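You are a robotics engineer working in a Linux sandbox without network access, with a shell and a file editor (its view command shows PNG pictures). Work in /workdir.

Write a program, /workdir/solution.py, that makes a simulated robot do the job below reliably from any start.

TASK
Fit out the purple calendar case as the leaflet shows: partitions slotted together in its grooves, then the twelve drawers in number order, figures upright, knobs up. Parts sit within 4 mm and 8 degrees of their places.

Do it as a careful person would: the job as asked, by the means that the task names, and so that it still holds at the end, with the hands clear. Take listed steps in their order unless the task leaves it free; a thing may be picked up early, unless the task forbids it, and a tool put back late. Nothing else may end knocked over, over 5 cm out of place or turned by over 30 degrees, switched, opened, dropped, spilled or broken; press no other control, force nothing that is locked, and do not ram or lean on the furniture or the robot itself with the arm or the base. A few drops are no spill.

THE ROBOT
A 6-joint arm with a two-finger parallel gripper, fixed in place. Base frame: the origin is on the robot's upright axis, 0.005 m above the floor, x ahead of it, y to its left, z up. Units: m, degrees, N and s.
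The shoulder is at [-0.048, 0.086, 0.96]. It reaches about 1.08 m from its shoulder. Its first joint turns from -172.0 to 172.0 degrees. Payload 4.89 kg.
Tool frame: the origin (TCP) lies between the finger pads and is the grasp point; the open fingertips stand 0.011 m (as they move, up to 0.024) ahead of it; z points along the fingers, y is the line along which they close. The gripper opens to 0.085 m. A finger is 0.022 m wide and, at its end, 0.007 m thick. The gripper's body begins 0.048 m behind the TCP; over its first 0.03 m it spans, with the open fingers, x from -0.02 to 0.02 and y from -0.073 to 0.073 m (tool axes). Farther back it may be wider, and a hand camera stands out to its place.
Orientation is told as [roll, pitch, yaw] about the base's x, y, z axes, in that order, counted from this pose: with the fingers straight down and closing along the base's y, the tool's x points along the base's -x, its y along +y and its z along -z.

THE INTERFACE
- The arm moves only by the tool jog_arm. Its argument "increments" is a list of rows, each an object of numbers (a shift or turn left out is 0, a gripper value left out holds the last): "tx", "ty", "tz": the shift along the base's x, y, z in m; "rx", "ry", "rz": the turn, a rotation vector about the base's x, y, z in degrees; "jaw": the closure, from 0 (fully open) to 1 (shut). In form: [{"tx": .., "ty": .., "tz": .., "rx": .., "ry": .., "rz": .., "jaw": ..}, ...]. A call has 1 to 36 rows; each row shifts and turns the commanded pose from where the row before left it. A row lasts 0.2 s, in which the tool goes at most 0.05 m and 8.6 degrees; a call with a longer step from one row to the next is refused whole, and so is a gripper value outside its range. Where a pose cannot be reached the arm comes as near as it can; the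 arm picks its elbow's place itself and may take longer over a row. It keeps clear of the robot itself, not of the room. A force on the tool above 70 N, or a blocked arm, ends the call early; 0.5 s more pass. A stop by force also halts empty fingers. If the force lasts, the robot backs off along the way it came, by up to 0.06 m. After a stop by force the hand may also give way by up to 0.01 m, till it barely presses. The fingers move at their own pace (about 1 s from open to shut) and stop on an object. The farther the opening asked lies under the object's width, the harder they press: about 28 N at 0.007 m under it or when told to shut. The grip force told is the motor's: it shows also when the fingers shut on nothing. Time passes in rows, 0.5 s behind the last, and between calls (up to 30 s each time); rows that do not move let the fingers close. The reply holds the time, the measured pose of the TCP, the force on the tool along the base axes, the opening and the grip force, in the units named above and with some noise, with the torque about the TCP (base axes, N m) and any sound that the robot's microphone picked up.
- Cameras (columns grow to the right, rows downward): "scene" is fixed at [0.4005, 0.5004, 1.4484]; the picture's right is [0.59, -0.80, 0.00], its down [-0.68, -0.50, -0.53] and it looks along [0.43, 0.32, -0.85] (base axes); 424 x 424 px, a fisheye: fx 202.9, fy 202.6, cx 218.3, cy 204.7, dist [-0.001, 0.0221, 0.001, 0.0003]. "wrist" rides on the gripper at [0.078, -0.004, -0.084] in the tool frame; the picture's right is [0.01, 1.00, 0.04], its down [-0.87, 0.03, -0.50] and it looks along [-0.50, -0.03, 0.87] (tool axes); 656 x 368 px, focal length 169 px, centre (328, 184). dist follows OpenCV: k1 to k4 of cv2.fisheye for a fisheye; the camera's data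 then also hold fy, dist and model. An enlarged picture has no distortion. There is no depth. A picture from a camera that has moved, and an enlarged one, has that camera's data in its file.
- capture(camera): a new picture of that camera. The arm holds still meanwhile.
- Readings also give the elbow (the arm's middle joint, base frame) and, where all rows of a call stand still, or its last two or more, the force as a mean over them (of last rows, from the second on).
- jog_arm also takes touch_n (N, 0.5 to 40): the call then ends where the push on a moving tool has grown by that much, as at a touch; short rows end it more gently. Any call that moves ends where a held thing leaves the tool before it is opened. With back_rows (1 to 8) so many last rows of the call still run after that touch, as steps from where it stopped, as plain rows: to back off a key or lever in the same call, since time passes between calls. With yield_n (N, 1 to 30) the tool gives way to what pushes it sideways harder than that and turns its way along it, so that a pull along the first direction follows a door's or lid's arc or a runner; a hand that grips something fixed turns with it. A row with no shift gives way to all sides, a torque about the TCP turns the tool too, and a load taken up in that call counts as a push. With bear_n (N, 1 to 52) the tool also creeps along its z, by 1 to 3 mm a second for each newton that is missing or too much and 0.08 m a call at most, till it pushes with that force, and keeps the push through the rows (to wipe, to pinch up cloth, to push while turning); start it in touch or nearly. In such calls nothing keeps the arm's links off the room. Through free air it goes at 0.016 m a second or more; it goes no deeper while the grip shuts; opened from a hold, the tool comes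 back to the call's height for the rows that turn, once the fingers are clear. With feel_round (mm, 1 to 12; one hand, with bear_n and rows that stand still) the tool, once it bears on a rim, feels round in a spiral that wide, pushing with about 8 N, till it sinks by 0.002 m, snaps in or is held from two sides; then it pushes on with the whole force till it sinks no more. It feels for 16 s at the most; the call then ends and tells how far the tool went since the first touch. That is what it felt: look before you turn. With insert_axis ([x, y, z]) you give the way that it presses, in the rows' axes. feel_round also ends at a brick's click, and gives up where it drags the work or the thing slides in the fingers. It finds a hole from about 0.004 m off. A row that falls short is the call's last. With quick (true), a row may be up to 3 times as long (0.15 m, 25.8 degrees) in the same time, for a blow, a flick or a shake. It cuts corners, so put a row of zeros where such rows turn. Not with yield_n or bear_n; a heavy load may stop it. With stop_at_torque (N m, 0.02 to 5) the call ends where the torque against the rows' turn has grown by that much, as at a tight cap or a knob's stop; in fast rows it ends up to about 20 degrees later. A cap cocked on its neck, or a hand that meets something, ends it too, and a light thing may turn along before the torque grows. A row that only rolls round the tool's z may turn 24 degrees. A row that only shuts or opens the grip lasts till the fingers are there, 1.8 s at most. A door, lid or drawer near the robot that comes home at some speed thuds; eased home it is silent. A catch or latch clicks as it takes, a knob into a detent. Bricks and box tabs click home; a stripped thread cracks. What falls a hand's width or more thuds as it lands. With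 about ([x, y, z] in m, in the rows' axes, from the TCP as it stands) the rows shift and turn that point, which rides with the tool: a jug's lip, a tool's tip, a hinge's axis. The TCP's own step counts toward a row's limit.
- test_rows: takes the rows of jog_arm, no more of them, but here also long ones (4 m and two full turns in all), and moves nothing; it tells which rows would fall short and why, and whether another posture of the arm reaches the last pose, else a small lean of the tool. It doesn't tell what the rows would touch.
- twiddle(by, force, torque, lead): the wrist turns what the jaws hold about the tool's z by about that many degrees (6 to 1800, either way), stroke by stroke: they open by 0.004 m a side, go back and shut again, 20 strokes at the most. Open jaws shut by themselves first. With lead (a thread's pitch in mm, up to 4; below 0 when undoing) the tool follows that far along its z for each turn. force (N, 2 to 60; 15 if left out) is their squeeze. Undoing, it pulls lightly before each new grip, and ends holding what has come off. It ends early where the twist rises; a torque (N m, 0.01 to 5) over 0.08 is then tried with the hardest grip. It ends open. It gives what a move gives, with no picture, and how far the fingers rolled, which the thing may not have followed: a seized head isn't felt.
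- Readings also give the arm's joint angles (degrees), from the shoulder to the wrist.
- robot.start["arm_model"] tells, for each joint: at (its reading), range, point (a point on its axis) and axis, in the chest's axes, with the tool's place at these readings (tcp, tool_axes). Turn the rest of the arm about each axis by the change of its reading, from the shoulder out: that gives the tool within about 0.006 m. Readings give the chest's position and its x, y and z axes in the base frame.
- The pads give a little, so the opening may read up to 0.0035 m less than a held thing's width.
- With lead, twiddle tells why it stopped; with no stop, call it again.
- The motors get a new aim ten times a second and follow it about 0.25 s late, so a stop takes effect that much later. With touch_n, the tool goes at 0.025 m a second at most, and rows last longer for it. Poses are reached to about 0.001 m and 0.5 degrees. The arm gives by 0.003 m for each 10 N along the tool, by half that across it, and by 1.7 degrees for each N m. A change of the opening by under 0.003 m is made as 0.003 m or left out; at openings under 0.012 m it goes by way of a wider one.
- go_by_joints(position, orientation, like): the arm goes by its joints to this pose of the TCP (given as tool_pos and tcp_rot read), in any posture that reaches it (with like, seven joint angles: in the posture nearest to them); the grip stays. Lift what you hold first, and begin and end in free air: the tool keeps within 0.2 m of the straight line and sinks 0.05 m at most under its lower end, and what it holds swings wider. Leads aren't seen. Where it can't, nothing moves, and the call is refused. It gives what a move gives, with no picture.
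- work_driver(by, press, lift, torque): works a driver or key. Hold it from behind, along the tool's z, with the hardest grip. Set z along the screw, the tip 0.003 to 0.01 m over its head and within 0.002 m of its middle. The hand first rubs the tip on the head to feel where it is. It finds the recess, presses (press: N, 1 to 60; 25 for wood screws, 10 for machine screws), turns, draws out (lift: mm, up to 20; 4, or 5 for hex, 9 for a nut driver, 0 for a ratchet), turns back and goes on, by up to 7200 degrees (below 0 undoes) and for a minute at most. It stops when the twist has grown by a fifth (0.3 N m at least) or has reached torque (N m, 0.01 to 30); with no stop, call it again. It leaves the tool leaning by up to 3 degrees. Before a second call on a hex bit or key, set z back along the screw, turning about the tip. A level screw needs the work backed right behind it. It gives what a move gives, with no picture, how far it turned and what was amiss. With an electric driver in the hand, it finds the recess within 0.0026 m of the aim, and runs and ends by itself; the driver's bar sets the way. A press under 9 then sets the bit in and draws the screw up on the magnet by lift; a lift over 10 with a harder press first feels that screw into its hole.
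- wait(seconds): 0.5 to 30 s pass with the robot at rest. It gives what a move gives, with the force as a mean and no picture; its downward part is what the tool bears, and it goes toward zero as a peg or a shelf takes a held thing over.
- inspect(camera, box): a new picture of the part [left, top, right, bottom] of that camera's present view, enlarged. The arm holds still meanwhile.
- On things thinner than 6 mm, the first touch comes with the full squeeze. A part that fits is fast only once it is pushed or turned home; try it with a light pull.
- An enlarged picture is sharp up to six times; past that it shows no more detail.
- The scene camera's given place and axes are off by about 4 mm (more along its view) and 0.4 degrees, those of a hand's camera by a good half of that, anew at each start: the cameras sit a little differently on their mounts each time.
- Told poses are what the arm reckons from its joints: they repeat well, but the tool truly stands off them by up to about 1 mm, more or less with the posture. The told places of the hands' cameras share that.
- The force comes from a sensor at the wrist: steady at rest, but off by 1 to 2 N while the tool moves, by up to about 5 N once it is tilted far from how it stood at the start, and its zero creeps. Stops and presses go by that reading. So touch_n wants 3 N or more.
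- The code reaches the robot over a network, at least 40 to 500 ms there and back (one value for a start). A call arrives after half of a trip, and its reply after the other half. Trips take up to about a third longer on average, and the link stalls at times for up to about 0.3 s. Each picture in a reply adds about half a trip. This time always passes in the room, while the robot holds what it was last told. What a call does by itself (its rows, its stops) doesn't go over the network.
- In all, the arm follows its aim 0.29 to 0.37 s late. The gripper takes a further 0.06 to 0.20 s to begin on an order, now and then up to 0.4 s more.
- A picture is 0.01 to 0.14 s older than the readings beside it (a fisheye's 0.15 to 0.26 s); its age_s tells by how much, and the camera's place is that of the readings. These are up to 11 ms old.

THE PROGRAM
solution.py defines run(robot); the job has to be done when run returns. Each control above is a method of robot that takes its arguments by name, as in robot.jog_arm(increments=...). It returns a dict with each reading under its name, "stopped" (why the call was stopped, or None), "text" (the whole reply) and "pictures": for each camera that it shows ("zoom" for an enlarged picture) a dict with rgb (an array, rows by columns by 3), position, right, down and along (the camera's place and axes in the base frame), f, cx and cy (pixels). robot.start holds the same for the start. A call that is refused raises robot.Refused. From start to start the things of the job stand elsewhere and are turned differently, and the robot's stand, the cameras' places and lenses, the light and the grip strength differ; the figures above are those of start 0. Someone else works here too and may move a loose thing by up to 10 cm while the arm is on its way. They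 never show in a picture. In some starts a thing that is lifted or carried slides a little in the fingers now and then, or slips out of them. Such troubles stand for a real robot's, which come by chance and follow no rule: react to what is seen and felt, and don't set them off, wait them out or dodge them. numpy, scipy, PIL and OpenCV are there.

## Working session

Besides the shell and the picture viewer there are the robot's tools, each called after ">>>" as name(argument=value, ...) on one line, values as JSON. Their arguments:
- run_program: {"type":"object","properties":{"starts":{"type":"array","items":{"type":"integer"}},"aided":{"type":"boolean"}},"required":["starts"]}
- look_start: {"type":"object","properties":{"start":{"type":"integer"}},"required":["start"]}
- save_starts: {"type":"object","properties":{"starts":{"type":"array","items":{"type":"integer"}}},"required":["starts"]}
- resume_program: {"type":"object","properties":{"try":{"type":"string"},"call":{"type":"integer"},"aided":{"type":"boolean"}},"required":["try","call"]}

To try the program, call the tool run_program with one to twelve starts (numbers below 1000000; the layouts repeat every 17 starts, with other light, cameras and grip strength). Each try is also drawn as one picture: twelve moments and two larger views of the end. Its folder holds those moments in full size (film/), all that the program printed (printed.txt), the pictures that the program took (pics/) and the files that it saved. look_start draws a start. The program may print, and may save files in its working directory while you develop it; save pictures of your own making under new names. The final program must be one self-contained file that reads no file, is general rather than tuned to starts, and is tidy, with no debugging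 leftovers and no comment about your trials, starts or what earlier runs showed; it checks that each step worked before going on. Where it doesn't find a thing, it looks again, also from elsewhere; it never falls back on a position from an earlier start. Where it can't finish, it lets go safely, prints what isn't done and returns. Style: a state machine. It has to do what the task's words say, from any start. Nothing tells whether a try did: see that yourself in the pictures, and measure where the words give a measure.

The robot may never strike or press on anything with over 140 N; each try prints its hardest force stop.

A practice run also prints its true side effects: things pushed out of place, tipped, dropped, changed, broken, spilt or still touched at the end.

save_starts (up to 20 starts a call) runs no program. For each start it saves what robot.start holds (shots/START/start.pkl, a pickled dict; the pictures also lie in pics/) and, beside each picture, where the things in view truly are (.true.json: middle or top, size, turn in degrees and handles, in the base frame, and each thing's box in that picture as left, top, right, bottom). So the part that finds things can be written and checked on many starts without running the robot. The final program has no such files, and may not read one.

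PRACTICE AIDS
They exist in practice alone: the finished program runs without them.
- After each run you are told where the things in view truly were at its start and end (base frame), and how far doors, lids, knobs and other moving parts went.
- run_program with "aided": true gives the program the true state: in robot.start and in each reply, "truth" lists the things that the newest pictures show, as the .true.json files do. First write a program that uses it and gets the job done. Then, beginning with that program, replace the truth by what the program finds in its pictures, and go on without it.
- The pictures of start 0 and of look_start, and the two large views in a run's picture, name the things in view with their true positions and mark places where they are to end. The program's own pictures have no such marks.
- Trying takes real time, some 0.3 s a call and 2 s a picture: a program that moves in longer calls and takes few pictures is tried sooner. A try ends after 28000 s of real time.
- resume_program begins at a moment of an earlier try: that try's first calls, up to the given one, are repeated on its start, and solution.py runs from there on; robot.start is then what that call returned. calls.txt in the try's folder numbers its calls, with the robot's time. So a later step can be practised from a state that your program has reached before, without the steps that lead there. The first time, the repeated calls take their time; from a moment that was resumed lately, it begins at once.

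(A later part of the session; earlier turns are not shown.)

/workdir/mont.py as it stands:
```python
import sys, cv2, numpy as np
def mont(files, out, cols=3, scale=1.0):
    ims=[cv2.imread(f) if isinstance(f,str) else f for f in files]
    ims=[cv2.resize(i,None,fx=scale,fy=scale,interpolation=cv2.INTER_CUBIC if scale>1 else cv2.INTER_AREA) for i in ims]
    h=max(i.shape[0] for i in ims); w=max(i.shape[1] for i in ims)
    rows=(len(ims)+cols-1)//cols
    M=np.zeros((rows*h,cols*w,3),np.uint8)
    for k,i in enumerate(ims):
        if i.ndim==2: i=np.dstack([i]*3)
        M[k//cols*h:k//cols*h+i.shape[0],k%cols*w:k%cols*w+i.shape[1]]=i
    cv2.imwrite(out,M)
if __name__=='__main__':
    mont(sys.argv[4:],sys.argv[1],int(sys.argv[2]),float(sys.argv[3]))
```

View /workdir/pics/m.png

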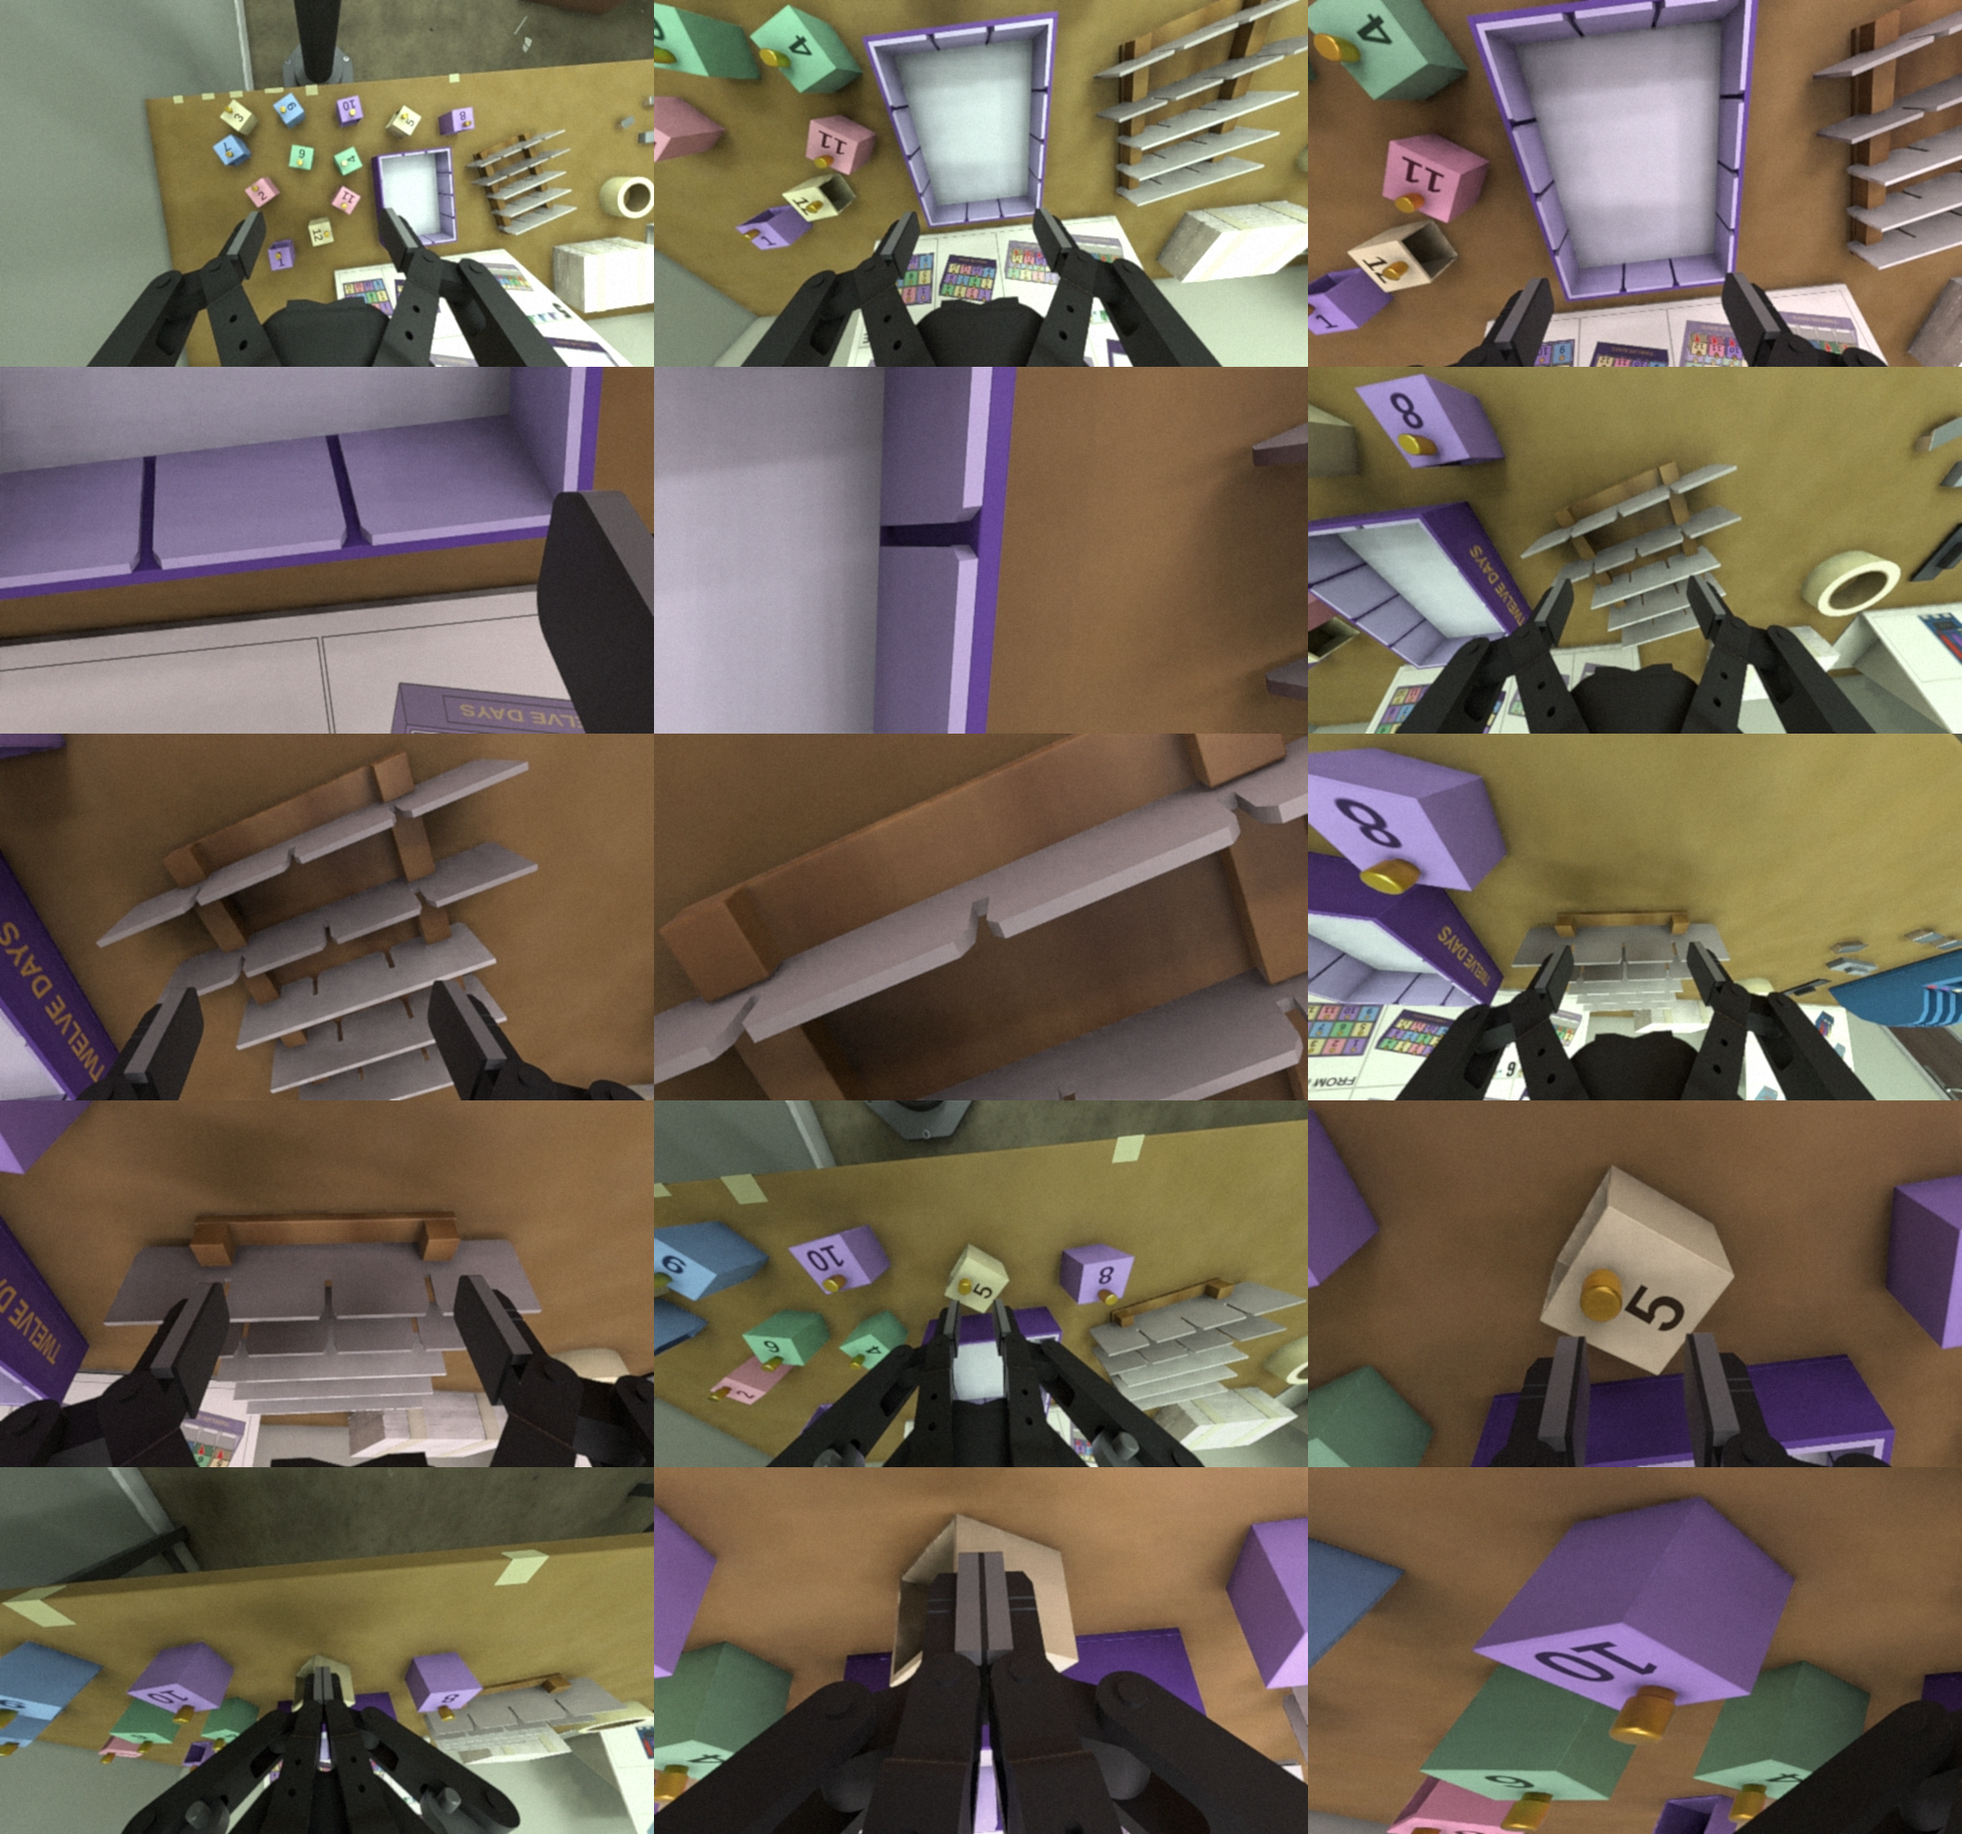

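```bash
cd /workdir && cat > solution.py <<'EOF'
import numpy as np, pickle, os, time
from scipy.spatial.transform import Rotation as Rot
np.set_printoptions(suppress=True,linewidth=200)
DOWN=np.diag([-1.,1,-1])
def pose(r):
    return np.array(r['tool_pos']), Rot.from_euler('xyz',r['tcp_rot'],degrees=True).as_matrix()@DOWN
def ori(yaw,pitch=0):
    return Rot.from_euler('yz',[pitch,yaw],degrees=True).as_matrix()@DOWN
def run(robot):
    st={'r':robot.start}
    st['p'],st['R']=pose(robot.start)
    def rep(tag,cam=False):
        r=st['r']; p0,R0=pose(r)
        s=''
        if cam:
            c=robot.capture(camera='wrist')['pictures']['wrist']
            Rc=np.column_stack([c['right'],c['down'],c['along']])
            Q=st['R'].T@Rc
            st.setdefault('Q',Q); t=st['R'].T@(c['position']-st['p']); st.setdefault('t',t)
            s=f"cam {np.round(st['R']@(t-st['t'])*1000,1)} {np.round(st['R']@Rot.from_matrix(Q@st['Q'].T).as_rotvec(degrees=True),2)}"
        print(tag,r['clock'],np.round((p0-st['p'])*1000,1),np.round(Rot.from_matrix(R0@st['R'].T).as_rotvec(degrees=True),1),r['contact_force'],r['joint angles'],s)
    def go(p,R,extra=0,**k):
        d=np.array(p)-st['p']; w=Rot.from_matrix(R@st['R'].T).as_rotvec(degrees=True)
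        n=int(max(np.linalg.norm(d)/0.04,np.linalg.norm(w)/8))+1
        rows=[dict(tx=d[0]/n,ty=d[1]/n,tz=d[2]/n,rx=w[0]/n,ry=w[1]/n,rz=w[2]/n) for i in range(n)]+[{'tx':0}]*extra
        st['r']=robot.jog_arm(increments=rows,**k); st['p']=np.array(p); st['R']=R
    rep('start',1)
    go([0.65,0.1,0.95],ori(0)); rep('go',1)
    for i in range(3):
        st['r']=robot.wait(seconds=0.5); rep('wait',1)
    for i in range(3):
        go(st['p'],st['R']); rep('zero',1)
    for i in range(6):
        go(st['p']+[0.0003,0,0],st['R']); rep('x.3',1)
    for i in range(4):
        go(st['p']+[0,0,-0.005],st['R']); rep('z5',1)
    for i in range(3):
        go(st['p']+[0,0,-0.005],st['R'],5); rep('z5 rest',1)
    for i in range(4):
        go(st['p']+[0,0,-0.005],st['R'],touch_n=4); rep('z5 touch',1)
    for y in [40,80,0,-60,0]:
        go([0.65,0.1,0.95],ori(y)); rep('yaw',1)
    print(robot.test_rows(increments=[dict(tx=0.2),dict(tx=0.17,tz=-0.15)])['text'])
EOF
```

```text
(no output)
```

>>> run_program(starts=[2], aided=true)

```text
start 2: the program ran to its end; ended at 68 s after 60 calls; force stops 0; side effects: none; picture: runs/006_start2/film.png
truly, at the start (base frame, m): purple calendar case middle [0.676, 0.22, 0.772], turned -174.0 degrees; long partition middle [0.563, 0.46, 0.776], turned -68.0 degrees; long partition middle [0.606, 0.477, 0.776], turned -68.0 degrees; short partition middle [0.649, 0.494, 0.776], turned 112.0 degrees; short partition middle [0.691, 0.511, 0.776], turned 112.0 degrees; short partition middle [0.734, 0.529, 0.776], turned 112.0 degrees; day one drawer middle [0.805, -0.096, 0.777], turned 99.0 degrees; day two drawer middle [0.653, -0.135, 0.777], turned 125.0 degrees; day three drawer middle [0.487, -0.179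, 0.777], turned 141.0 degrees; day four drawer middle [0.587, 0.061, 0.777], turned -155.0 degrees; day five drawer middle [0.499, 0.193, 0.777], turned 148.0 degrees; day six drawer middle [0.577, -0.043, 0.777], turned -100.0 degrees; day seven drawer middle [0.56, -0.198, 0.777], turned -58.0 degrees; day eight drawer middle [0.497, 0.321, 0.777], turned -81.0 degrees; day nine drawer middle [0.473, -0.067, 0.777], turned -146.0 degrees; day ten drawer middle [0.474, 0.066, 0.777], turned -76.0 degrees
truly, at the end (base frame, m): purple calendar case middle [0.676, 0.22, 0.772], turned -174.0 degrees; long partition middle [0.563, 0.46, 0.776], turned -68.0 degrees; long partition middle [0.606, 0.477, 0.776], turned -68.0 degrees; short partition middle [0.649, 0.494, 0.776], turned 112.0 degrees; short partition middle [0.691, 0.511, 0.776], turned 112.0 degrees; short partition middle [0.734, 0.529, 0.776], turned 112.0 degrees; day one drawer middle [0.805, -0.096, 0.777], turned 99.0 degrees; day two drawer middle [0.653, -0.135, 0.777], turned 125.0 degrees; day three drawer middle [0.487, -0.179, 0.777], turned 141.0 degrees; day four drawer middle [0.587, 0.061, 0.777], turned -155.0 degrees; day five drawer middle [0.499, 0.193, 0.777], turned 148.0 degrees; day six drawer middle [0.577, -0.043, 0.777], turned -100.0 degrees; day seven drawer middle [0.56, -0.198, 0.777], turned -58.0 degrees; day eight drawer middle [0.497, 0.321, 0.777], turned -81.0 degrees; day nine drawer middle [0.473, -0.067, 0.777], turned -146.0 degrees; day ten drawer middle [0.474, 0.066, 0.777], turned -76.0 degrees
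  0.11]
z5 29.6 [-0.1 -0.1  0.6] [0.1 0.  0.1] [0.2, 0.1, 0.1] [-3.3, 18.4, 0.0, 98.2, 116.6, 89.9, -3.4] cam [ 0.1 -0.4  0.9] [-0.02  0.04  0.11]
z5 31.5 [0.  0.  0.6] [0.1 0.  0.1] [0.2, 0.1, 0.8] [-3.3, 18.8, 0.0, 98.6, 117.3, 89.9, -3.4] cam [ 0.2 -0.2  0.9] [0.   0.02 0.11]
z5 33.2 [0.3 0.1 0.4] [0.1 0.  0.1] [0.8, 0.1, 0.9] [-3.3, 19.1, 0.0, 98.9, 118.1, 89.9, -3.4] cam [ 0.2 -0.2  0.7] [0.   0.02 0.11]
z5 35.1 [0.  0.2 0.1] [0.1 0.  0.1] [0.7, 0.6, 0.4] [-3.3, 19.4, 0.0, 99.3, 118.7, 89.9, -3.4] cam [ 0.2 -0.3  0.8] [-0.02  0.03  0.11]
z5 rest 37.9 [0.2 0.  0.3] [0.1 0.  0.1] [0.0, 0.2, 0.9] [-3.3, 19.8, 0.0, 99.7, 119.5, 89.9, -3.4] cam [ 0.3 -0.4  0.3] [-0.02  0.03  0.13]
z5 rest 40.8 [ 0.2 -0.1  0.1] [0.1 0.  0.1] [1.0, 0.4, 0.4] [-3.3, 20.1, 0.0, 100.1, 120.2, 89.9, -3.4] cam [ 0.3 -0.3  0.4] [-0.01  0.03  0.11]
z5 rest 43.5 [0.1 0.  0.1] [0.1 0.  0.1] [0.5, 0.3, 0.2] [-3.3, 20.4, 0.0, 100.4, 120.9, 89.9, -3.4] cam [ 0.3 -0.3  0.4] [0.01 0.03 0.1 ]
z5 touch 45.5 [0.3 0.1 0.3] [0.1 0.  0.1] [-0.1, 0.5, 0.1] [-3.3, 20.8, 0.0, 100.7, 121.6, 89.9, -3.4] cam [ 0.3 -0.   0.2] [-0.01  0.01  0.12]
z5 touch 47.3 [0.2 0.2 0.6] [0.1 0.  0.1] [0.4, 0.2, 0.5] [-3.3, 21.1, 0.0, 101.0, 122.2, 89.9, -3.4] cam [ 0.2 -0.2  0.8] [0.   0.04 0.11]
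z5 touch 49.1 [0.4 0.2 0.4] [0.1 0.  0.1] [0.7, 0.5, 0.5] [-3.3, 21.5, 0.0, 101.3, 122.9, 89.9, -3.4] cam [ 0.5 -0.   0.9] [-0.01  0.04  0.1 ]
z5 touch 50.9 [0.3 0.2 0.4] [0.1 0.  0.1] [0.5, 0.2, 0.9] [-3.3, 21.9, 0.0, 101.7, 123.6, 89.9, -3.4] cam [ 0.2 -0.   0.9] [-0.    0.02  0.11]
yaw 53.7 [-0.4  0.9  0.3] [ 0.2 -0.2 -0. ] [0.1, 0.1, 0.0] [-3.3, 17.8, 0.0, 98.3, 116.4, 89.8, -43.3] cam [-0.7  0.2  0.3] [ 0.06 -0.22 -0.09]
yaw 56.5 [-0.2  0.6  0.4] [-0.2  0.   0.1] [0.5, 0.3, -0.7] [-3.2, 18.0, 0.0, 98.0, 115.9, 90.2, -83.3] cam [-0.3  1.   1. ] [-0.27 -0.01  0.04]
yaw 60.3 [-0.3  0.7  0.5] [ 0.   0.2 -0.1] [0.4, 0.2, -0.6] [-3.2, 18.0, 0.0, 97.9, 115.6, 90.0, -3.1] cam [0.4 0.9 1.1] [-0.07  0.28 -0.01]
yaw 63.6 [-0.3  0.7  0.5] [-0.1  0.2  0.2] [0.6, 0.2, -0.2] [-3.2, 18.0, 0.0, 97.9, 115.8, 90.2, 56.6] cam [-0.2  0.4  0.5] [-0.12  0.21  0.28]
yaw 66.8 [-0.3  0.8  0.4] [-0.1 -0.1 -0.2] [0.2, 0.0, -0.4] [-3.2, 17.9, 0.0, 98.2, 116.2, 90.1, -3.0] cam [-0.3  1.3  0.6] [-0.22 -0.06 -0.22]
would fall short: row 2 (row 2: joint 3 at its end (1 is at the shoulder); short by 0.062 m and 0.0 degrees; no clear posture reaches the last pose from here; it does with the tool turned by [0.0, -30.0, 0.0] degrees about the base axes)
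```

```bash
cd /workdir && cat runs/006_start2/printed.txt
```

```text
start 0.0 [0. 0. 0.] [0. 0. 0.] [0.0, 0.0, 0.0] [-50.9, 0.5, 0.0, 98.5, 99.1, 89.9, -51.0] cam [0. 0. 0.] [0. 0. 0.]
go 4.7 [-0.4 -0.3  0.8] [0.1 0.  0.1] [0.3, 0.1, 0.4] [-3.4, 17.8, 0.0, 98.1, 116.0, 89.9, -3.5] cam [-0.3 -0.2  1. ] [-0.    0.03  0.12]
wait 6.7 [-0.4 -0.3  0.8] [0.1 0.  0.1] [0.5, 0.3, 0.1] [-3.4, 17.8, 0.0, 98.1, 116.0, 89.9, -3.4] cam [-0.3 -0.2  1. ] [-0.    0.03  0.12]
wait 8.7 [-0.4 -0.3  0.8] [0.1 0.  0.1] [0.4, 0.2, 0.3] [-3.4, 17.8, 0.0, 98.1, 116.0, 89.9, -3.4] cam [-0.3 -0.2  1. ] [-0.    0.03  0.12]
wait 10.6 [-0.4 -0.3  0.8] [0.1 0.  0.1] [0.1, 0.1, 0.3] [-3.4, 17.8, 0.0, 98.1, 116.0, 89.9, -3.4] cam [-0.3 -0.2  1. ] [0.   0.03 0.12]
zero 13.3 [ 0.   0.9 -0.2] [0.  0.  0.1] [0.4, 0.0, 0.0] [-3.3, 18.0, 0.0, 98.1, 116.1, 90.0, -3.4] cam [ 0.3  0.6 -0.1] [-0.01  0.02  0.11]
zero 15.2 [ 0.   0.9 -0.2] [0.1 0.  0.1] [0.1, 0.3, 0.4] [-3.3, 18.0, 0.0, 98.1, 116.1, 89.9, -3.4] cam [ 0.3  0.5 -0.1] [-0.01  0.02  0.11]
zero 16.9 [ 0.   0.9 -0.2] [0.1 0.  0.1] [-0.1, 0.1, 0.3] [-3.3, 18.0, 0.0, 98.1, 116.1, 89.9, -3.4] cam [ 0.3  0.6 -0.1] [-0.    0.02  0.11]
x.3 18.8 [-0.3  0.9 -0.2] [0.1 0.  0.1] [0.1, 0.2, 0.1] [-3.3, 18.0, 0.0, 98.1, 116.1, 89.9, -3.4] cam [ 0.   0.5 -0.1] [-0.01  0.02  0.11]
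x.3 20.6 [0.5 0.3 0. ] [0.1 0.  0.1] [0.0, 0.4, 0.2] [-3.3, 18.1, 0.0, 98.0, 116.1, 89.9, -3.4] cam [0.2 0.1 0.3] [-0.    0.05  0.12]
x.3 22.4 [ 0.2  0.3 -0.1] [0.1 0.  0.1] [0.1, 0.1, -0.1] [-3.3, 18.1, 0.0, 98.0, 116.1, 89.9, -3.4] cam [-0.1  0.1  0.3] [-0.    0.04  0.12]
x.3 24.2 [-0.1  0.3 -0.1] [0.1 0.  0.1] [-0.1, 0.1, 0.0] [-3.3, 18.1, 0.0, 98.0, 116.1, 89.9, -3.4] cam [-0.4  0.1  0.3] [-0.    0.04  0.12]
x.3 26.0 [-0.4  0.3 -0.1] [0.1 0.  0.1] [0.1, 0.3, -0.2] [-3.3, 18.1, 0.0, 98.0, 116.1, 89.9, -3.4] cam [-0.7  0.1  0.3] [-0.    0.04  0.12]
x.3 27.8 [ 0.1 -0.2 -0.1] [0.1 0.  0.1] [-0.1, -0.1, 0.3] [-3.3, 18.2, 0.0, 97.8, 116.0, 89.9, -3.4] cam [ 0.1 -0.2  0. ] [-0.    0.02  0.11]
z5 29.6 [-0.1 -0.1  0.6] [0.1 0.  0.1] [0.2, 0.1, 0.1] [-3.3, 18.4, 0.0, 98.2, 116.6, 89.9, -3.4] cam [ 0.1 -0.4  0.9] [-0.02  0.04  0.11]
z5 31.5 [0.  0.  0.6] [0.1 0.  0.1] [0.2, 0.1, 0.8] [-3.3, 18.8, 0.0, 98.6, 117.3, 89.9, -3.4] cam [ 0.2 -0.2  0.9] [0.   0.02 0.11]
z5 33.2 [0.3 0.1 0.4] [0.1 0.  0.1] [0.8, 0.1, 0.9] [-3.3, 19.1, 0.0, 98.9, 118.1, 89.9, -3.4] cam [ 0.2 -0.2  0.7] [0.   0.02 0.11]
z5 35.1 [0.  0.2 0.1] [0.1 0.  0.1] [0.7, 0.6, 0.4] [-3.3, 19.4, 0.0, 99.3, 118.7, 89.9, -3.4] cam [ 0.2 -0.3  0.8] [-0.02  0.03  0.11]
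z5 rest 37.9 [0.2 0.  0.3] [0.1 0.  0.1] [0.0, 0.2, 0.9] [-3.3, 19.8, 0.0, 99.7, 119.5, 89.9, -3.4] cam [ 0.3 -0.4  0.3] [-0.02  0.03  0.13]
z5 rest 40.8 [ 0.2 -0.1  0.1] [0.1 0.  0.1] [1.0, 0.4, 0.4] [-3.3, 20.1, 0.0, 100.1, 120.2, 89.9, -3.4] cam [ 0.3 -0.3  0.4] [-0.01  0.03  0.11]
z5 rest 43.5 [0.1 0.  0.1] [0.1 0.  0.1] [0.5, 0.3, 0.2] [-3.3, 20.4, 0.0, 100.4, 120.9, 89.9, -3.4] cam [ 0.3 -0.3  0.4] [0.01 0.03 0.1 ]
z5 touch 45.5 [0.3 0.1 0.3] [0.1 0.  0.1] [-0.1, 0.5, 0.1] [-3.3, 20.8, 0.0, 100.7, 121.6, 89.9, -3.4] cam [ 0.3 -0.   0.2] [-0.01  0.01  0.12]
z5 touch 47.3 [0.2 0.2 0.6] [0.1 0.  0.1] [0.4, 0.2, 0.5] [-3.3, 21.1, 0.0, 101.0, 122.2, 89.9, -3.4] cam [ 0.2 -0.2  0.8] [0.   0.04 0.11]
z5 touch 49.1 [0.4 0.2 0.4] [0.1 0.  0.1] [0.7, 0.5, 0.5] [-3.3, 21.5, 0.0, 101.3, 122.9, 89.9, -3.4] cam [ 0.5 -0.   0.9] [-0.01  0.04  0.1 ]
z5 touch 50.9 [0.3 0.2 0.4] [0.1 0.  0.1] [0.5, 0.2, 0.9] [-3.3, 21.9, 0.0, 101.7, 123.6, 89.9, -3.4] cam [ 0.2 -0.   0.9] [-0.    0.02  0.11]
yaw 53.7 [-0.4  0.9  0.3] [ 0.2 -0.2 -0. ] [0.1, 0.1, 0.0] [-3.3, 17.8, 0.0, 98.3, 116.4, 89.8, -43.3] cam [-0.7  0.2  0.3] [ 0.06 -0.22 -0.09]
yaw 56.5 [-0.2  0.6  0.4] [-0.2  0.   0.1] [0.5, 0.3, -0.7] [-3.2, 18.0, 0.0, 98.0, 115.9, 90.2, -83.3] cam [-0.3  1.   1. ] [-0.27 -0.01  0.04]
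yaw 60.3 [-0.3  0.7  0.5] [ 0.   0.2 -0.1] [0.4, 0.2, -0.6] [-3.2, 18.0, 0.0, 97.9, 115.6, 90.0, -3.1] cam [0.4 0.9 1.1] [-0.07  0.28 -0.01]
yaw 63.6 [-0.3  0.7  0.5] [-0.1  0.2  0.2] [0.6, 0.2, -0.2] [-3.2, 18.0, 0.0, 97.9, 115.8, 90.2, 56.6] cam [-0.2  0.4  0.5] [-0.12  0.21  0.28]
yaw 66.8 [-0.3  0.8  0.4] [-0.1 -0.1 -0.2] [0.2, 0.0, -0.4] [-3.2, 17.9, 0.0, 98.2, 116.2, 90.1, -3.0] cam [-0.3  1.3  0.6] [-0.22 -0.06 -0.22]
would fall short: row 2 (row 2: joint 3 at its end (1 is at the shoulder); short by 0.062 m and 0.0 degrees; no clear posture reaches the last pose from here; it does with the tool turned by [0.0, -30.0, 0.0] degrees about the base axes)
```

```bash
mkdir -p /workdir/dev && cd /workdir && cat > dev/base.py <<'EOF'
import numpy as np, cv2, pickle, json, glob, os
from scipy.spatial.transform import Rotation
np.set_printoptions(suppress=True,linewidth=200,precision=4)
DOWN=np.diag([-1.,1,-1])
def frame(p=(0,0,0),R=None):
    T=np.eye(4); T[:3,3]=p
    if R is not None: T[:3,:3]=R
    return T
def rot(ax,deg): return Rotation.from_euler(ax,deg,degrees=True).as_matrix()
def inv(T): return frame(-T[:3,:3].T@T[:3,3],T[:3,:3].T)
def app(T,P): return np.asarray(P)@T[:3,:3].T+T[:3,3]
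def twist(x): return frame(x[:3],Rotation.from_rotvec(x[3:6]).as_matrix())
def ori(yaw,pitch=0,roll=0): return rot('xyz',[roll,pitch,yaw])@DOWN
def toolT(r): return frame(r['tool_pos'],rot('xyz',r['tcp_rot'])@DOWN)
def camT(c): return frame(c['position'],Rotation.from_matrix(np.column_stack([c['right'],c['down'],c['along']])).as_matrix())
class Dev:
    def __init__(s,robot):
        s.robot=robot; s.r=robot.start; s.T=toolT(s.r); s.log=[]
        c=s.r['pictures']['wrist']; s.mount=inv(s.T)@camT(c); s.f=c['f']; s.truth=s.r.get('truth')
    def go(s,p,R,jaw=None,step=0.04,extra=1,**k):
        d=np.array(p)-s.T[:3,3]; w=Rotation.from_matrix(R@s.T[:3,:3].T).as_rotvec(degrees=True)
        n=int(max(np.linalg.norm(d)/step,np.linalg.norm(w)/8))+1
        rows=[dict(tx=d[0]/n,ty=d[1]/n,tz=d[2]/n,rx=w[0]/n,ry=w[1]/n,rz=w[2]/n) for i in range(n)]+[{'tx':0}]*extra
        if jaw is not None: rows[0]['jaw']=jaw
        s.r=s.robot.jog_arm(increments=rows,**k); s.T=frame(p,R)
        if s.r['stopped']: print('stopped',s.r['stopped'])
        return s.r
    def aim(s,P,dist,R):
        cam=frame((0,0,0),R)@s.mount
        d=cam[:3,:3]@np.array([0,-0.35,1]); d/=np.linalg.norm(d)
        s.go(np.array(P)-d*dist-cam[:3,3],R,extra=2)
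    def shot(s,tag,P=None,z=None):
        if P is None:
            r=s.robot.capture(camera='wrist'); c=r['pictures']['wrist']
        else:
            Q=app(inv(s.T@s.mount),np.atleast_2d(P)); uv=Q[:,:2]/Q[:,2:]*s.f+[328,184]
            lo,hi=uv.min(0),uv.max(0); m=(lo+hi)/2
            if z is None: z=np.clip(min(656/(hi[0]-lo[0]+16),368/(hi[1]-lo[1]+16)),1,6)
            h=np.array([328,184])/z; m=np.clip(m,h,[656,368]-h)
            r=s.robot.inspect(camera='wrist',box=[float(v) for v in (*(m-h),*(m+h))]); c=r['pictures']['zoom']
        s.log.append(dict(tag=tag,tool=toolT(s.r),pic=c,truth=r.get('truth'),gap=s.r['finger_gap'],q=s.r['joint angles']))
        return c
    def save(s): pickle.dump(s.log,open('log.pkl','wb'))
def corners(th):
    T=frame(th['centre'],rot('z',th['yaw'])); h=np.array(th['size'])/2
    return app(T,[[a*h[0],b*h[1],c*h[2]] for a in(-1,1) for b in(-1,1) for c in(-1,1)])
EOF
cat > solution.py <<'EOF'
import sys; sys.path.insert(0,'/workdir/dev')
from base import *
def run(robot):
    D=Dev(robot); tr=D.truth; case=tr[0]; top=np.array(case['centre']); top[2]=case['foot_top_z'][1]
    Tc=frame(top,rot('z',case['yaw'])); L,W,H=case['size']
    D.go([0.62,0.0,1.08],ori(0,22),extra=2); D.shot('ov'); 
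    for yaw,pitch,dist in [(0,0,.22),(0,25,.25),(0,-20,.22),(70,0,.22),(140,5,.22),(70,20,.3),(0,0,0.33),(-70,0,.22),(-130,5,.22),(-70,-15,.25)]:
        D.aim(top,dist,ori(yaw,pitch)); D.shot('case',corners(case)[1::2])
        if yaw==0 and pitch==0: D.shot('casefull')
    for P in [[L/2-.005,L*.118,0],[0,W/2-.005,0]]:
        for yaw,pitch in [(0,0),(0,-20),(80,-20),(0,20),(-80,-20)]:
            D.aim(app(Tc,P),.16,ori(yaw,pitch)); D.shot('groove',app(Tc,P),6)
    for k in [1,3]:
        th=tr[k]
        for yaw,pitch in [(0,0),(0,-25),(70,-15),(0,20),(-70,-15)]:
            D.aim(th['centre'],.19,ori(yaw,pitch)); D.shot('part%d'%k,corners(th))
    k=min(range(6,16),key=lambda k:np.hypot(tr[k]['centre'][0]-.6,tr[k]['centre'][1]-0.05)); th=tr[k]
    D.go(D.T[:3,3]+[0,0,.05],ori(0))
    for yaw,pitch in [(0,0),(0,-25),(80,-25),(160,-25),(80,0),(0,20),(-80,-25),(0,0)]:
        D.aim(th['centre'],.19,ori(yaw,pitch)); D.shot('drawer%d'%k,corners(th))
    D.go(top+[0,0,.03],ori(0))
    for jaw in [0,0.4,0.7,0.86,1]:
        D.go(top+[0,0,.03],ori(0),jaw=jaw,extra=6); g=D.r['finger_gap']/2+.01
        D.shot('finger',app(D.T,[[0.011,g,.024],[0.011,-g,.024],[0.011,g,-.025],[-.011,-g,-.025]]))
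    D.save()
EOF
```

```text
(no output)
```

>>> run_program(starts=[2,6,15], aided=true)

```text
start 2: the program ran to its end; ended at 171 s after 92 calls; force stops 0; side effects: none; picture: runs/007_start2/film.png
truly, at the start (base frame, m): purple calendar case middle [0.676, 0.22, 0.772], turned -174.0 degrees; long partition middle [0.563, 0.46, 0.776], turned -68.0 degrees; long partition middle [0.606, 0.477, 0.776], turned -68.0 degrees; short partition middle [0.649, 0.494, 0.776], turned 112.0 degrees; short partition middle [0.691, 0.511, 0.776], turned 112.0 degrees; short partition middle [0.734, 0.529, 0.776], turned 112.0 degrees; day one drawer middle [0.805, -0.096, 0.777], turned 99.0 degrees; day two drawer middle [0.653, -0.135, 0.777], turned 125.0 degrees; day three drawer middle [0.487, -0.179, 0.777], turned 141.0 degrees; day four drawer middle [0.587, 0.061, 0.777], turned -155.0 degrees; day five drawer middle [0.499, 0.193, 0.777], turned 148.0 degrees; day six drawer middle [0.577, -0.043, 0.777], turned -100.0 degrees; day seven drawer middle [0.56, -0.198, 0.777], turned -58.0 degrees; day eight drawer middle [0.497, 0.321, 0.777], turned -81.0 degrees; day nine drawer middle [0.473, -0.067, 0.777], turned -146.0 degrees; day ten drawer middle [0.474, 0.066, 0.777], turned -76.0 degrees
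truly, at the end (base frame, m): purple calendar case middle [0.676, 0.22, 0.772], turned -174.0 degrees; long partition middle [0.563, 0.46, 0.776], turned -68.0 degrees; long partition middle [0.606, 0.477, 0.776], turned -68.0 degrees; short partition middle [0.649, 0.494, 0.776], turned 112.0 degrees; short partition middle [0.691, 0.511, 0.776], turned 112.0 degrees; short partition middle [0.734, 0.529, 0.776], turned 112.0 degrees; day one drawer middle [0.805, -0.096, 0.777], turned 99.0 degrees; day two drawer middle [0.653, -0.135, 0.777], turned 125.0 degrees; day three drawer middle [0.487, -0.179, 0.777], turned 141.0 degrees; day four drawer middle [0.587, 0.061, 0.777], turned -155.0 degrees; day five drawer middle [0.499, 0.193, 0.777], turned 148.0 degrees; day six drawer middle [0.577, -0.043, 0.777], turned -100.0 degrees; day seven drawer middle [0.56, -0.198, 0.777], turned -58.0 degrees; day eight drawer middle [0.497, 0.321, 0.777], turned -81.0 degrees; day nine drawer middle [0.473, -0.067, 0.777], turned -146.0 degrees; day ten drawer middle [0.474, 0.066, 0.777], turned -76.0 degrees

start 6: the program ran to its end; ended at 155 s after 92 calls; force stops 0; side effects: none; picture: runs/007_start6/film.png
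truly, at the start (base frame, m): purple calendar case middle [0.604, 0.265, 0.77], turned -69.0 degrees; long partition middle [0.447, 0.551, 0.774], turned -104.0 degrees; long partition middle [0.495, 0.539, 0.774], turned -104.0 degrees; short partition middle [0.542, 0.528, 0.774], turned 76.0 degrees; short partition middle [0.589, 0.517, 0.774], turned 76.0 degrees; short partition middle [0.636, 0.505, 0.774], turned 76.0 degrees; day one drawer middle [0.501, -0.041, 0.775], turned -170.0 degrees; day two drawer middle [0.869, -0.013, 0.775], turned -35.0 degrees; day three drawer middle [0.524, -0.153, 0.775], turned 170.0 degrees; day four drawer middle [0.644, -0.038, 0.775], turned 9.0 degrees; day five drawer middle [0.779, 0.372, 0.775], turned 177.0 degrees; day six drawer middle [0.774, -0.103, 0.775], turned 31.0 degrees; day seven drawer middle [0.489, 0.1, 0.775], turned 108.0 degrees; day eight drawer middle [0.663, -0.2, 0.775], turned -131.0 degrees; day nine drawer middle [0.789, 0.08, 0.775], turned 75.0 degrees; day ten drawer middle [0.473, 0.225, 0.775], turned 27.0 degrees
truly, at the end (base frame, m): purple calendar case middle [0.604, 0.265, 0.77], turned -69.0 degrees; long partition middle [0.447, 0.551, 0.774], turned -104.0 degrees; long partition middle [0.495, 0.539, 0.774], turned -104.0 degrees; short partition middle [0.542, 0.528, 0.774], turned 76.0 degrees; short partition middle [0.589, 0.517, 0.774], turned 76.0 degrees; short partition middle [0.636, 0.505, 0.774], turned 76.0 degrees; day one drawer middle [0.501, -0.041, 0.775], turned -170.0 degrees; day two drawer middle [0.869, -0.013, 0.775], turned -35.0 degrees; day three drawer middle [0.524, -0.153, 0.775], turned 170.0 degrees; day four drawer middle [0.644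, -0.038, 0.775], turned 9.0 degrees; day five drawer middle [0.779, 0.372, 0.775], turned 177.0 degrees; day six drawer middle [0.774, -0.103, 0.775], turned 31.0 degrees; day seven drawer middle [0.489, 0.1, 0.775], turned 108.0 degrees; day eight drawer middle [0.663, -0.2, 0.775], turned -131.0 degrees; day nine drawer middle [0.789, 0.08, 0.775], turned 75.0 degrees; day ten drawer middle [0.473, 0.225, 0.775], turned 27.0 degrees

start 15: the program ran to its end; ended at 153 s after 92 calls; force stops 0; side effects: none; picture: runs/007_start15/film.png
truly, at the start (base frame, m): purple calendar case middle [0.682, 0.182, 0.768], turned -87.0 degrees; long partition middle [0.599, 0.452, 0.771], turned -107.0 degrees; long partition middle [0.639, 0.439, 0.771], turned -107.0 degrees; short partition middle [0.678, 0.421, 0.771], turned 73.0 degrees; short partition middle [0.719, 0.408, 0.771], turned 73.0 degrees; short partition middle [0.76, 0.396, 0.771], turned 73.0 degrees; day one drawer middle [0.621, -0.096, 0.772], turned 113.0 degrees; day two drawer middle [0.691, -0.166, 0.772], turned 97.0 degrees; day three drawer middle [0.798, -0.051, 0.772], turned -180.0 degrees; day four drawer middle [0.626, 0.018, 0.772], turned -126.0 degrees; day five drawer middle [0.867, 0.027, 0.772], turned 114.0 degrees; day six drawer middle [0.542, 0.129, 0.772], turned 121.0 degrees; day seven drawer middle [0.565, -0.152, 0.772], turned 99.0 degrees; day eight drawer middle [0.77, -0.243, 0.772], turned -11.0 degrees; day nine drawer middle [0.921, -0.021, 0.772], turned 100.0 degrees; day ten drawer middle [0.561, -0.034, 0.772], turned -54.0 degrees
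truly, at the end (base frame, m): purple calendar case middle [0.682, 0.182, 0.768], turned -87.0 degrees; long partition middle [0.599, 0.452, 0.771], turned -107.0 degrees; long partition middle [0.639, 0.439, 0.771], turned -107.0 degrees; short partition middle [0.678, 0.421, 0.771], turned 73.0 degrees; short partition middle [0.719, 0.408, 0.771], turned 73.0 degrees; short partition middle [0.76, 0.396, 0.771], turned 73.0 degrees; day one drawer middle [0.621, -0.096, 0.772], turned 113.0 degrees; day two drawer middle [0.691, -0.166, 0.772], turned 97.0 degrees; day three drawer middle [0.798, -0.051, 0.772], turned -180.0 degrees; day four drawer middle [0.626, 0.018, 0.772], turned -126.0 degrees; day five drawer middle [0.867, 0.027, 0.772], turned 114.0 degrees; day six drawer middle [0.542, 0.129, 0.772], turned 121.0 degrees; day seven drawer middle [0.565, -0.152, 0.772], turned 99.0 degrees; day eight drawer middle [0.77, -0.243, 0.772], turned -11.0 degrees; day nine drawer middle [0.921, -0.021, 0.772], turned 100.0 degrees; day ten drawer middle [0.561, -0.034, 0.772], turned -54.0 degrees
```

```bash
cd /workdir && python3 - <<'EOF'
import sys; sys.path.insert(0,'dev')
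from base import *
from mont import mont
L=pickle.load(open('runs/007_start6/log.pkl','rb'))
print([(i,l['tag']) for i,l in enumerate(L)])
idx=[1,5,13,14,18,19,23,24,28,33,34,35,40,42,43]
mont([L[i]['pic']['rgb'][...,::-1] for i in idx],'pics/m.png',3,0.9)
for s in range(17):
    d=pickle.load(open(f'shots/{s}/start.pkl','rb')); print(list(d['pictures']['wrist'])[4:],d['pictures']['wrist']['cx'],d['pictures']['wrist']['cy'],end=';')
EOF
```

```text
[(0, 'ov'), (1, 'case'), (2, 'casefull'), (3, 'case'), (4, 'case'), (5, 'case'), (6, 'case'), (7, 'case'), (8, 'case'), (9, 'casefull'), (10, 'case'), (11, 'case'), (12, 'case'), (13, 'groove'), (14, 'groove'), (15, 'groove'), (16, 'groove'), (17, 'groove'), (18, 'groove'), (19, 'groove'), (20, 'groove'), (21, 'groove'), (22, 'groove'), (23, 'part1'), (24, 'part1'), (25, 'part1'), (26, 'part1'), (27, 'part1'), (28, 'part3'), (29, 'part3'), (30, 'part3'), (31, 'part3'), (32, 'part3'), (33, 'drawer9'), (34, 'drawer9'), (35, 'drawer9'), (36, 'drawer9'), (37, 'drawer9'), (38, 'drawer9'), (39, 'drawer9'), (40, 'drawer9'), (41, 'finger'), (42, 'finger'), (43, 'finger'), (44, 'finger'), (45, 'finger')]
['f', 'cx', 'cy', 'age_s', 'rgb'] 328.0 184.0;['f', 'cx', 'cy', 'age_s', 'rgb'] 328.0 184.0;['f', 'cx', 'cy', 'age_s', 'rgb'] 328.0 184.0;['f', 'cx', 'cy', 'age_s', 'rgb'] 328.0 184.0;['f', 'cx', 'cy', 'age_s', 'rgb'] 328.0 184.0;['f', 'cx', 'cy', 'age_s', 'rgb'] 328.0 184.0;['f', 'cx', 'cy', 'age_s', 'rgb'] 328.0 184.0;['f', 'cx', 'cy', 'age_s', 'rgb'] 328.0 184.0;['f', 'cx', 'cy', 'age_s', 'rgb'] 328.0 184.0;['f', 'cx', 'cy', 'age_s', 'rgb'] 328.0 184.0;['f', 'cx', 'cy', 'age_s', 'rgb'] 328.0 184.0;['f', 'cx', 'cy', 'age_s', 'rgb'] 328.0 184.0;['f', 'cx', 'cy', 'age_s', 'rgb'] 328.0 184.0;['f', 'cx', 'cy', 'age_s', 'rgb'] 328.0 184.0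;['f', 'cx', 'cy', 'age_s', 'rgb'] 328.0 184.0;['f', 'cx', 'cy', 'age_s', 'rgb'] 328.0 184.0;['f', 'cx', 'cy', 'age_s', 'rgb'] 328.0 184.0;
```

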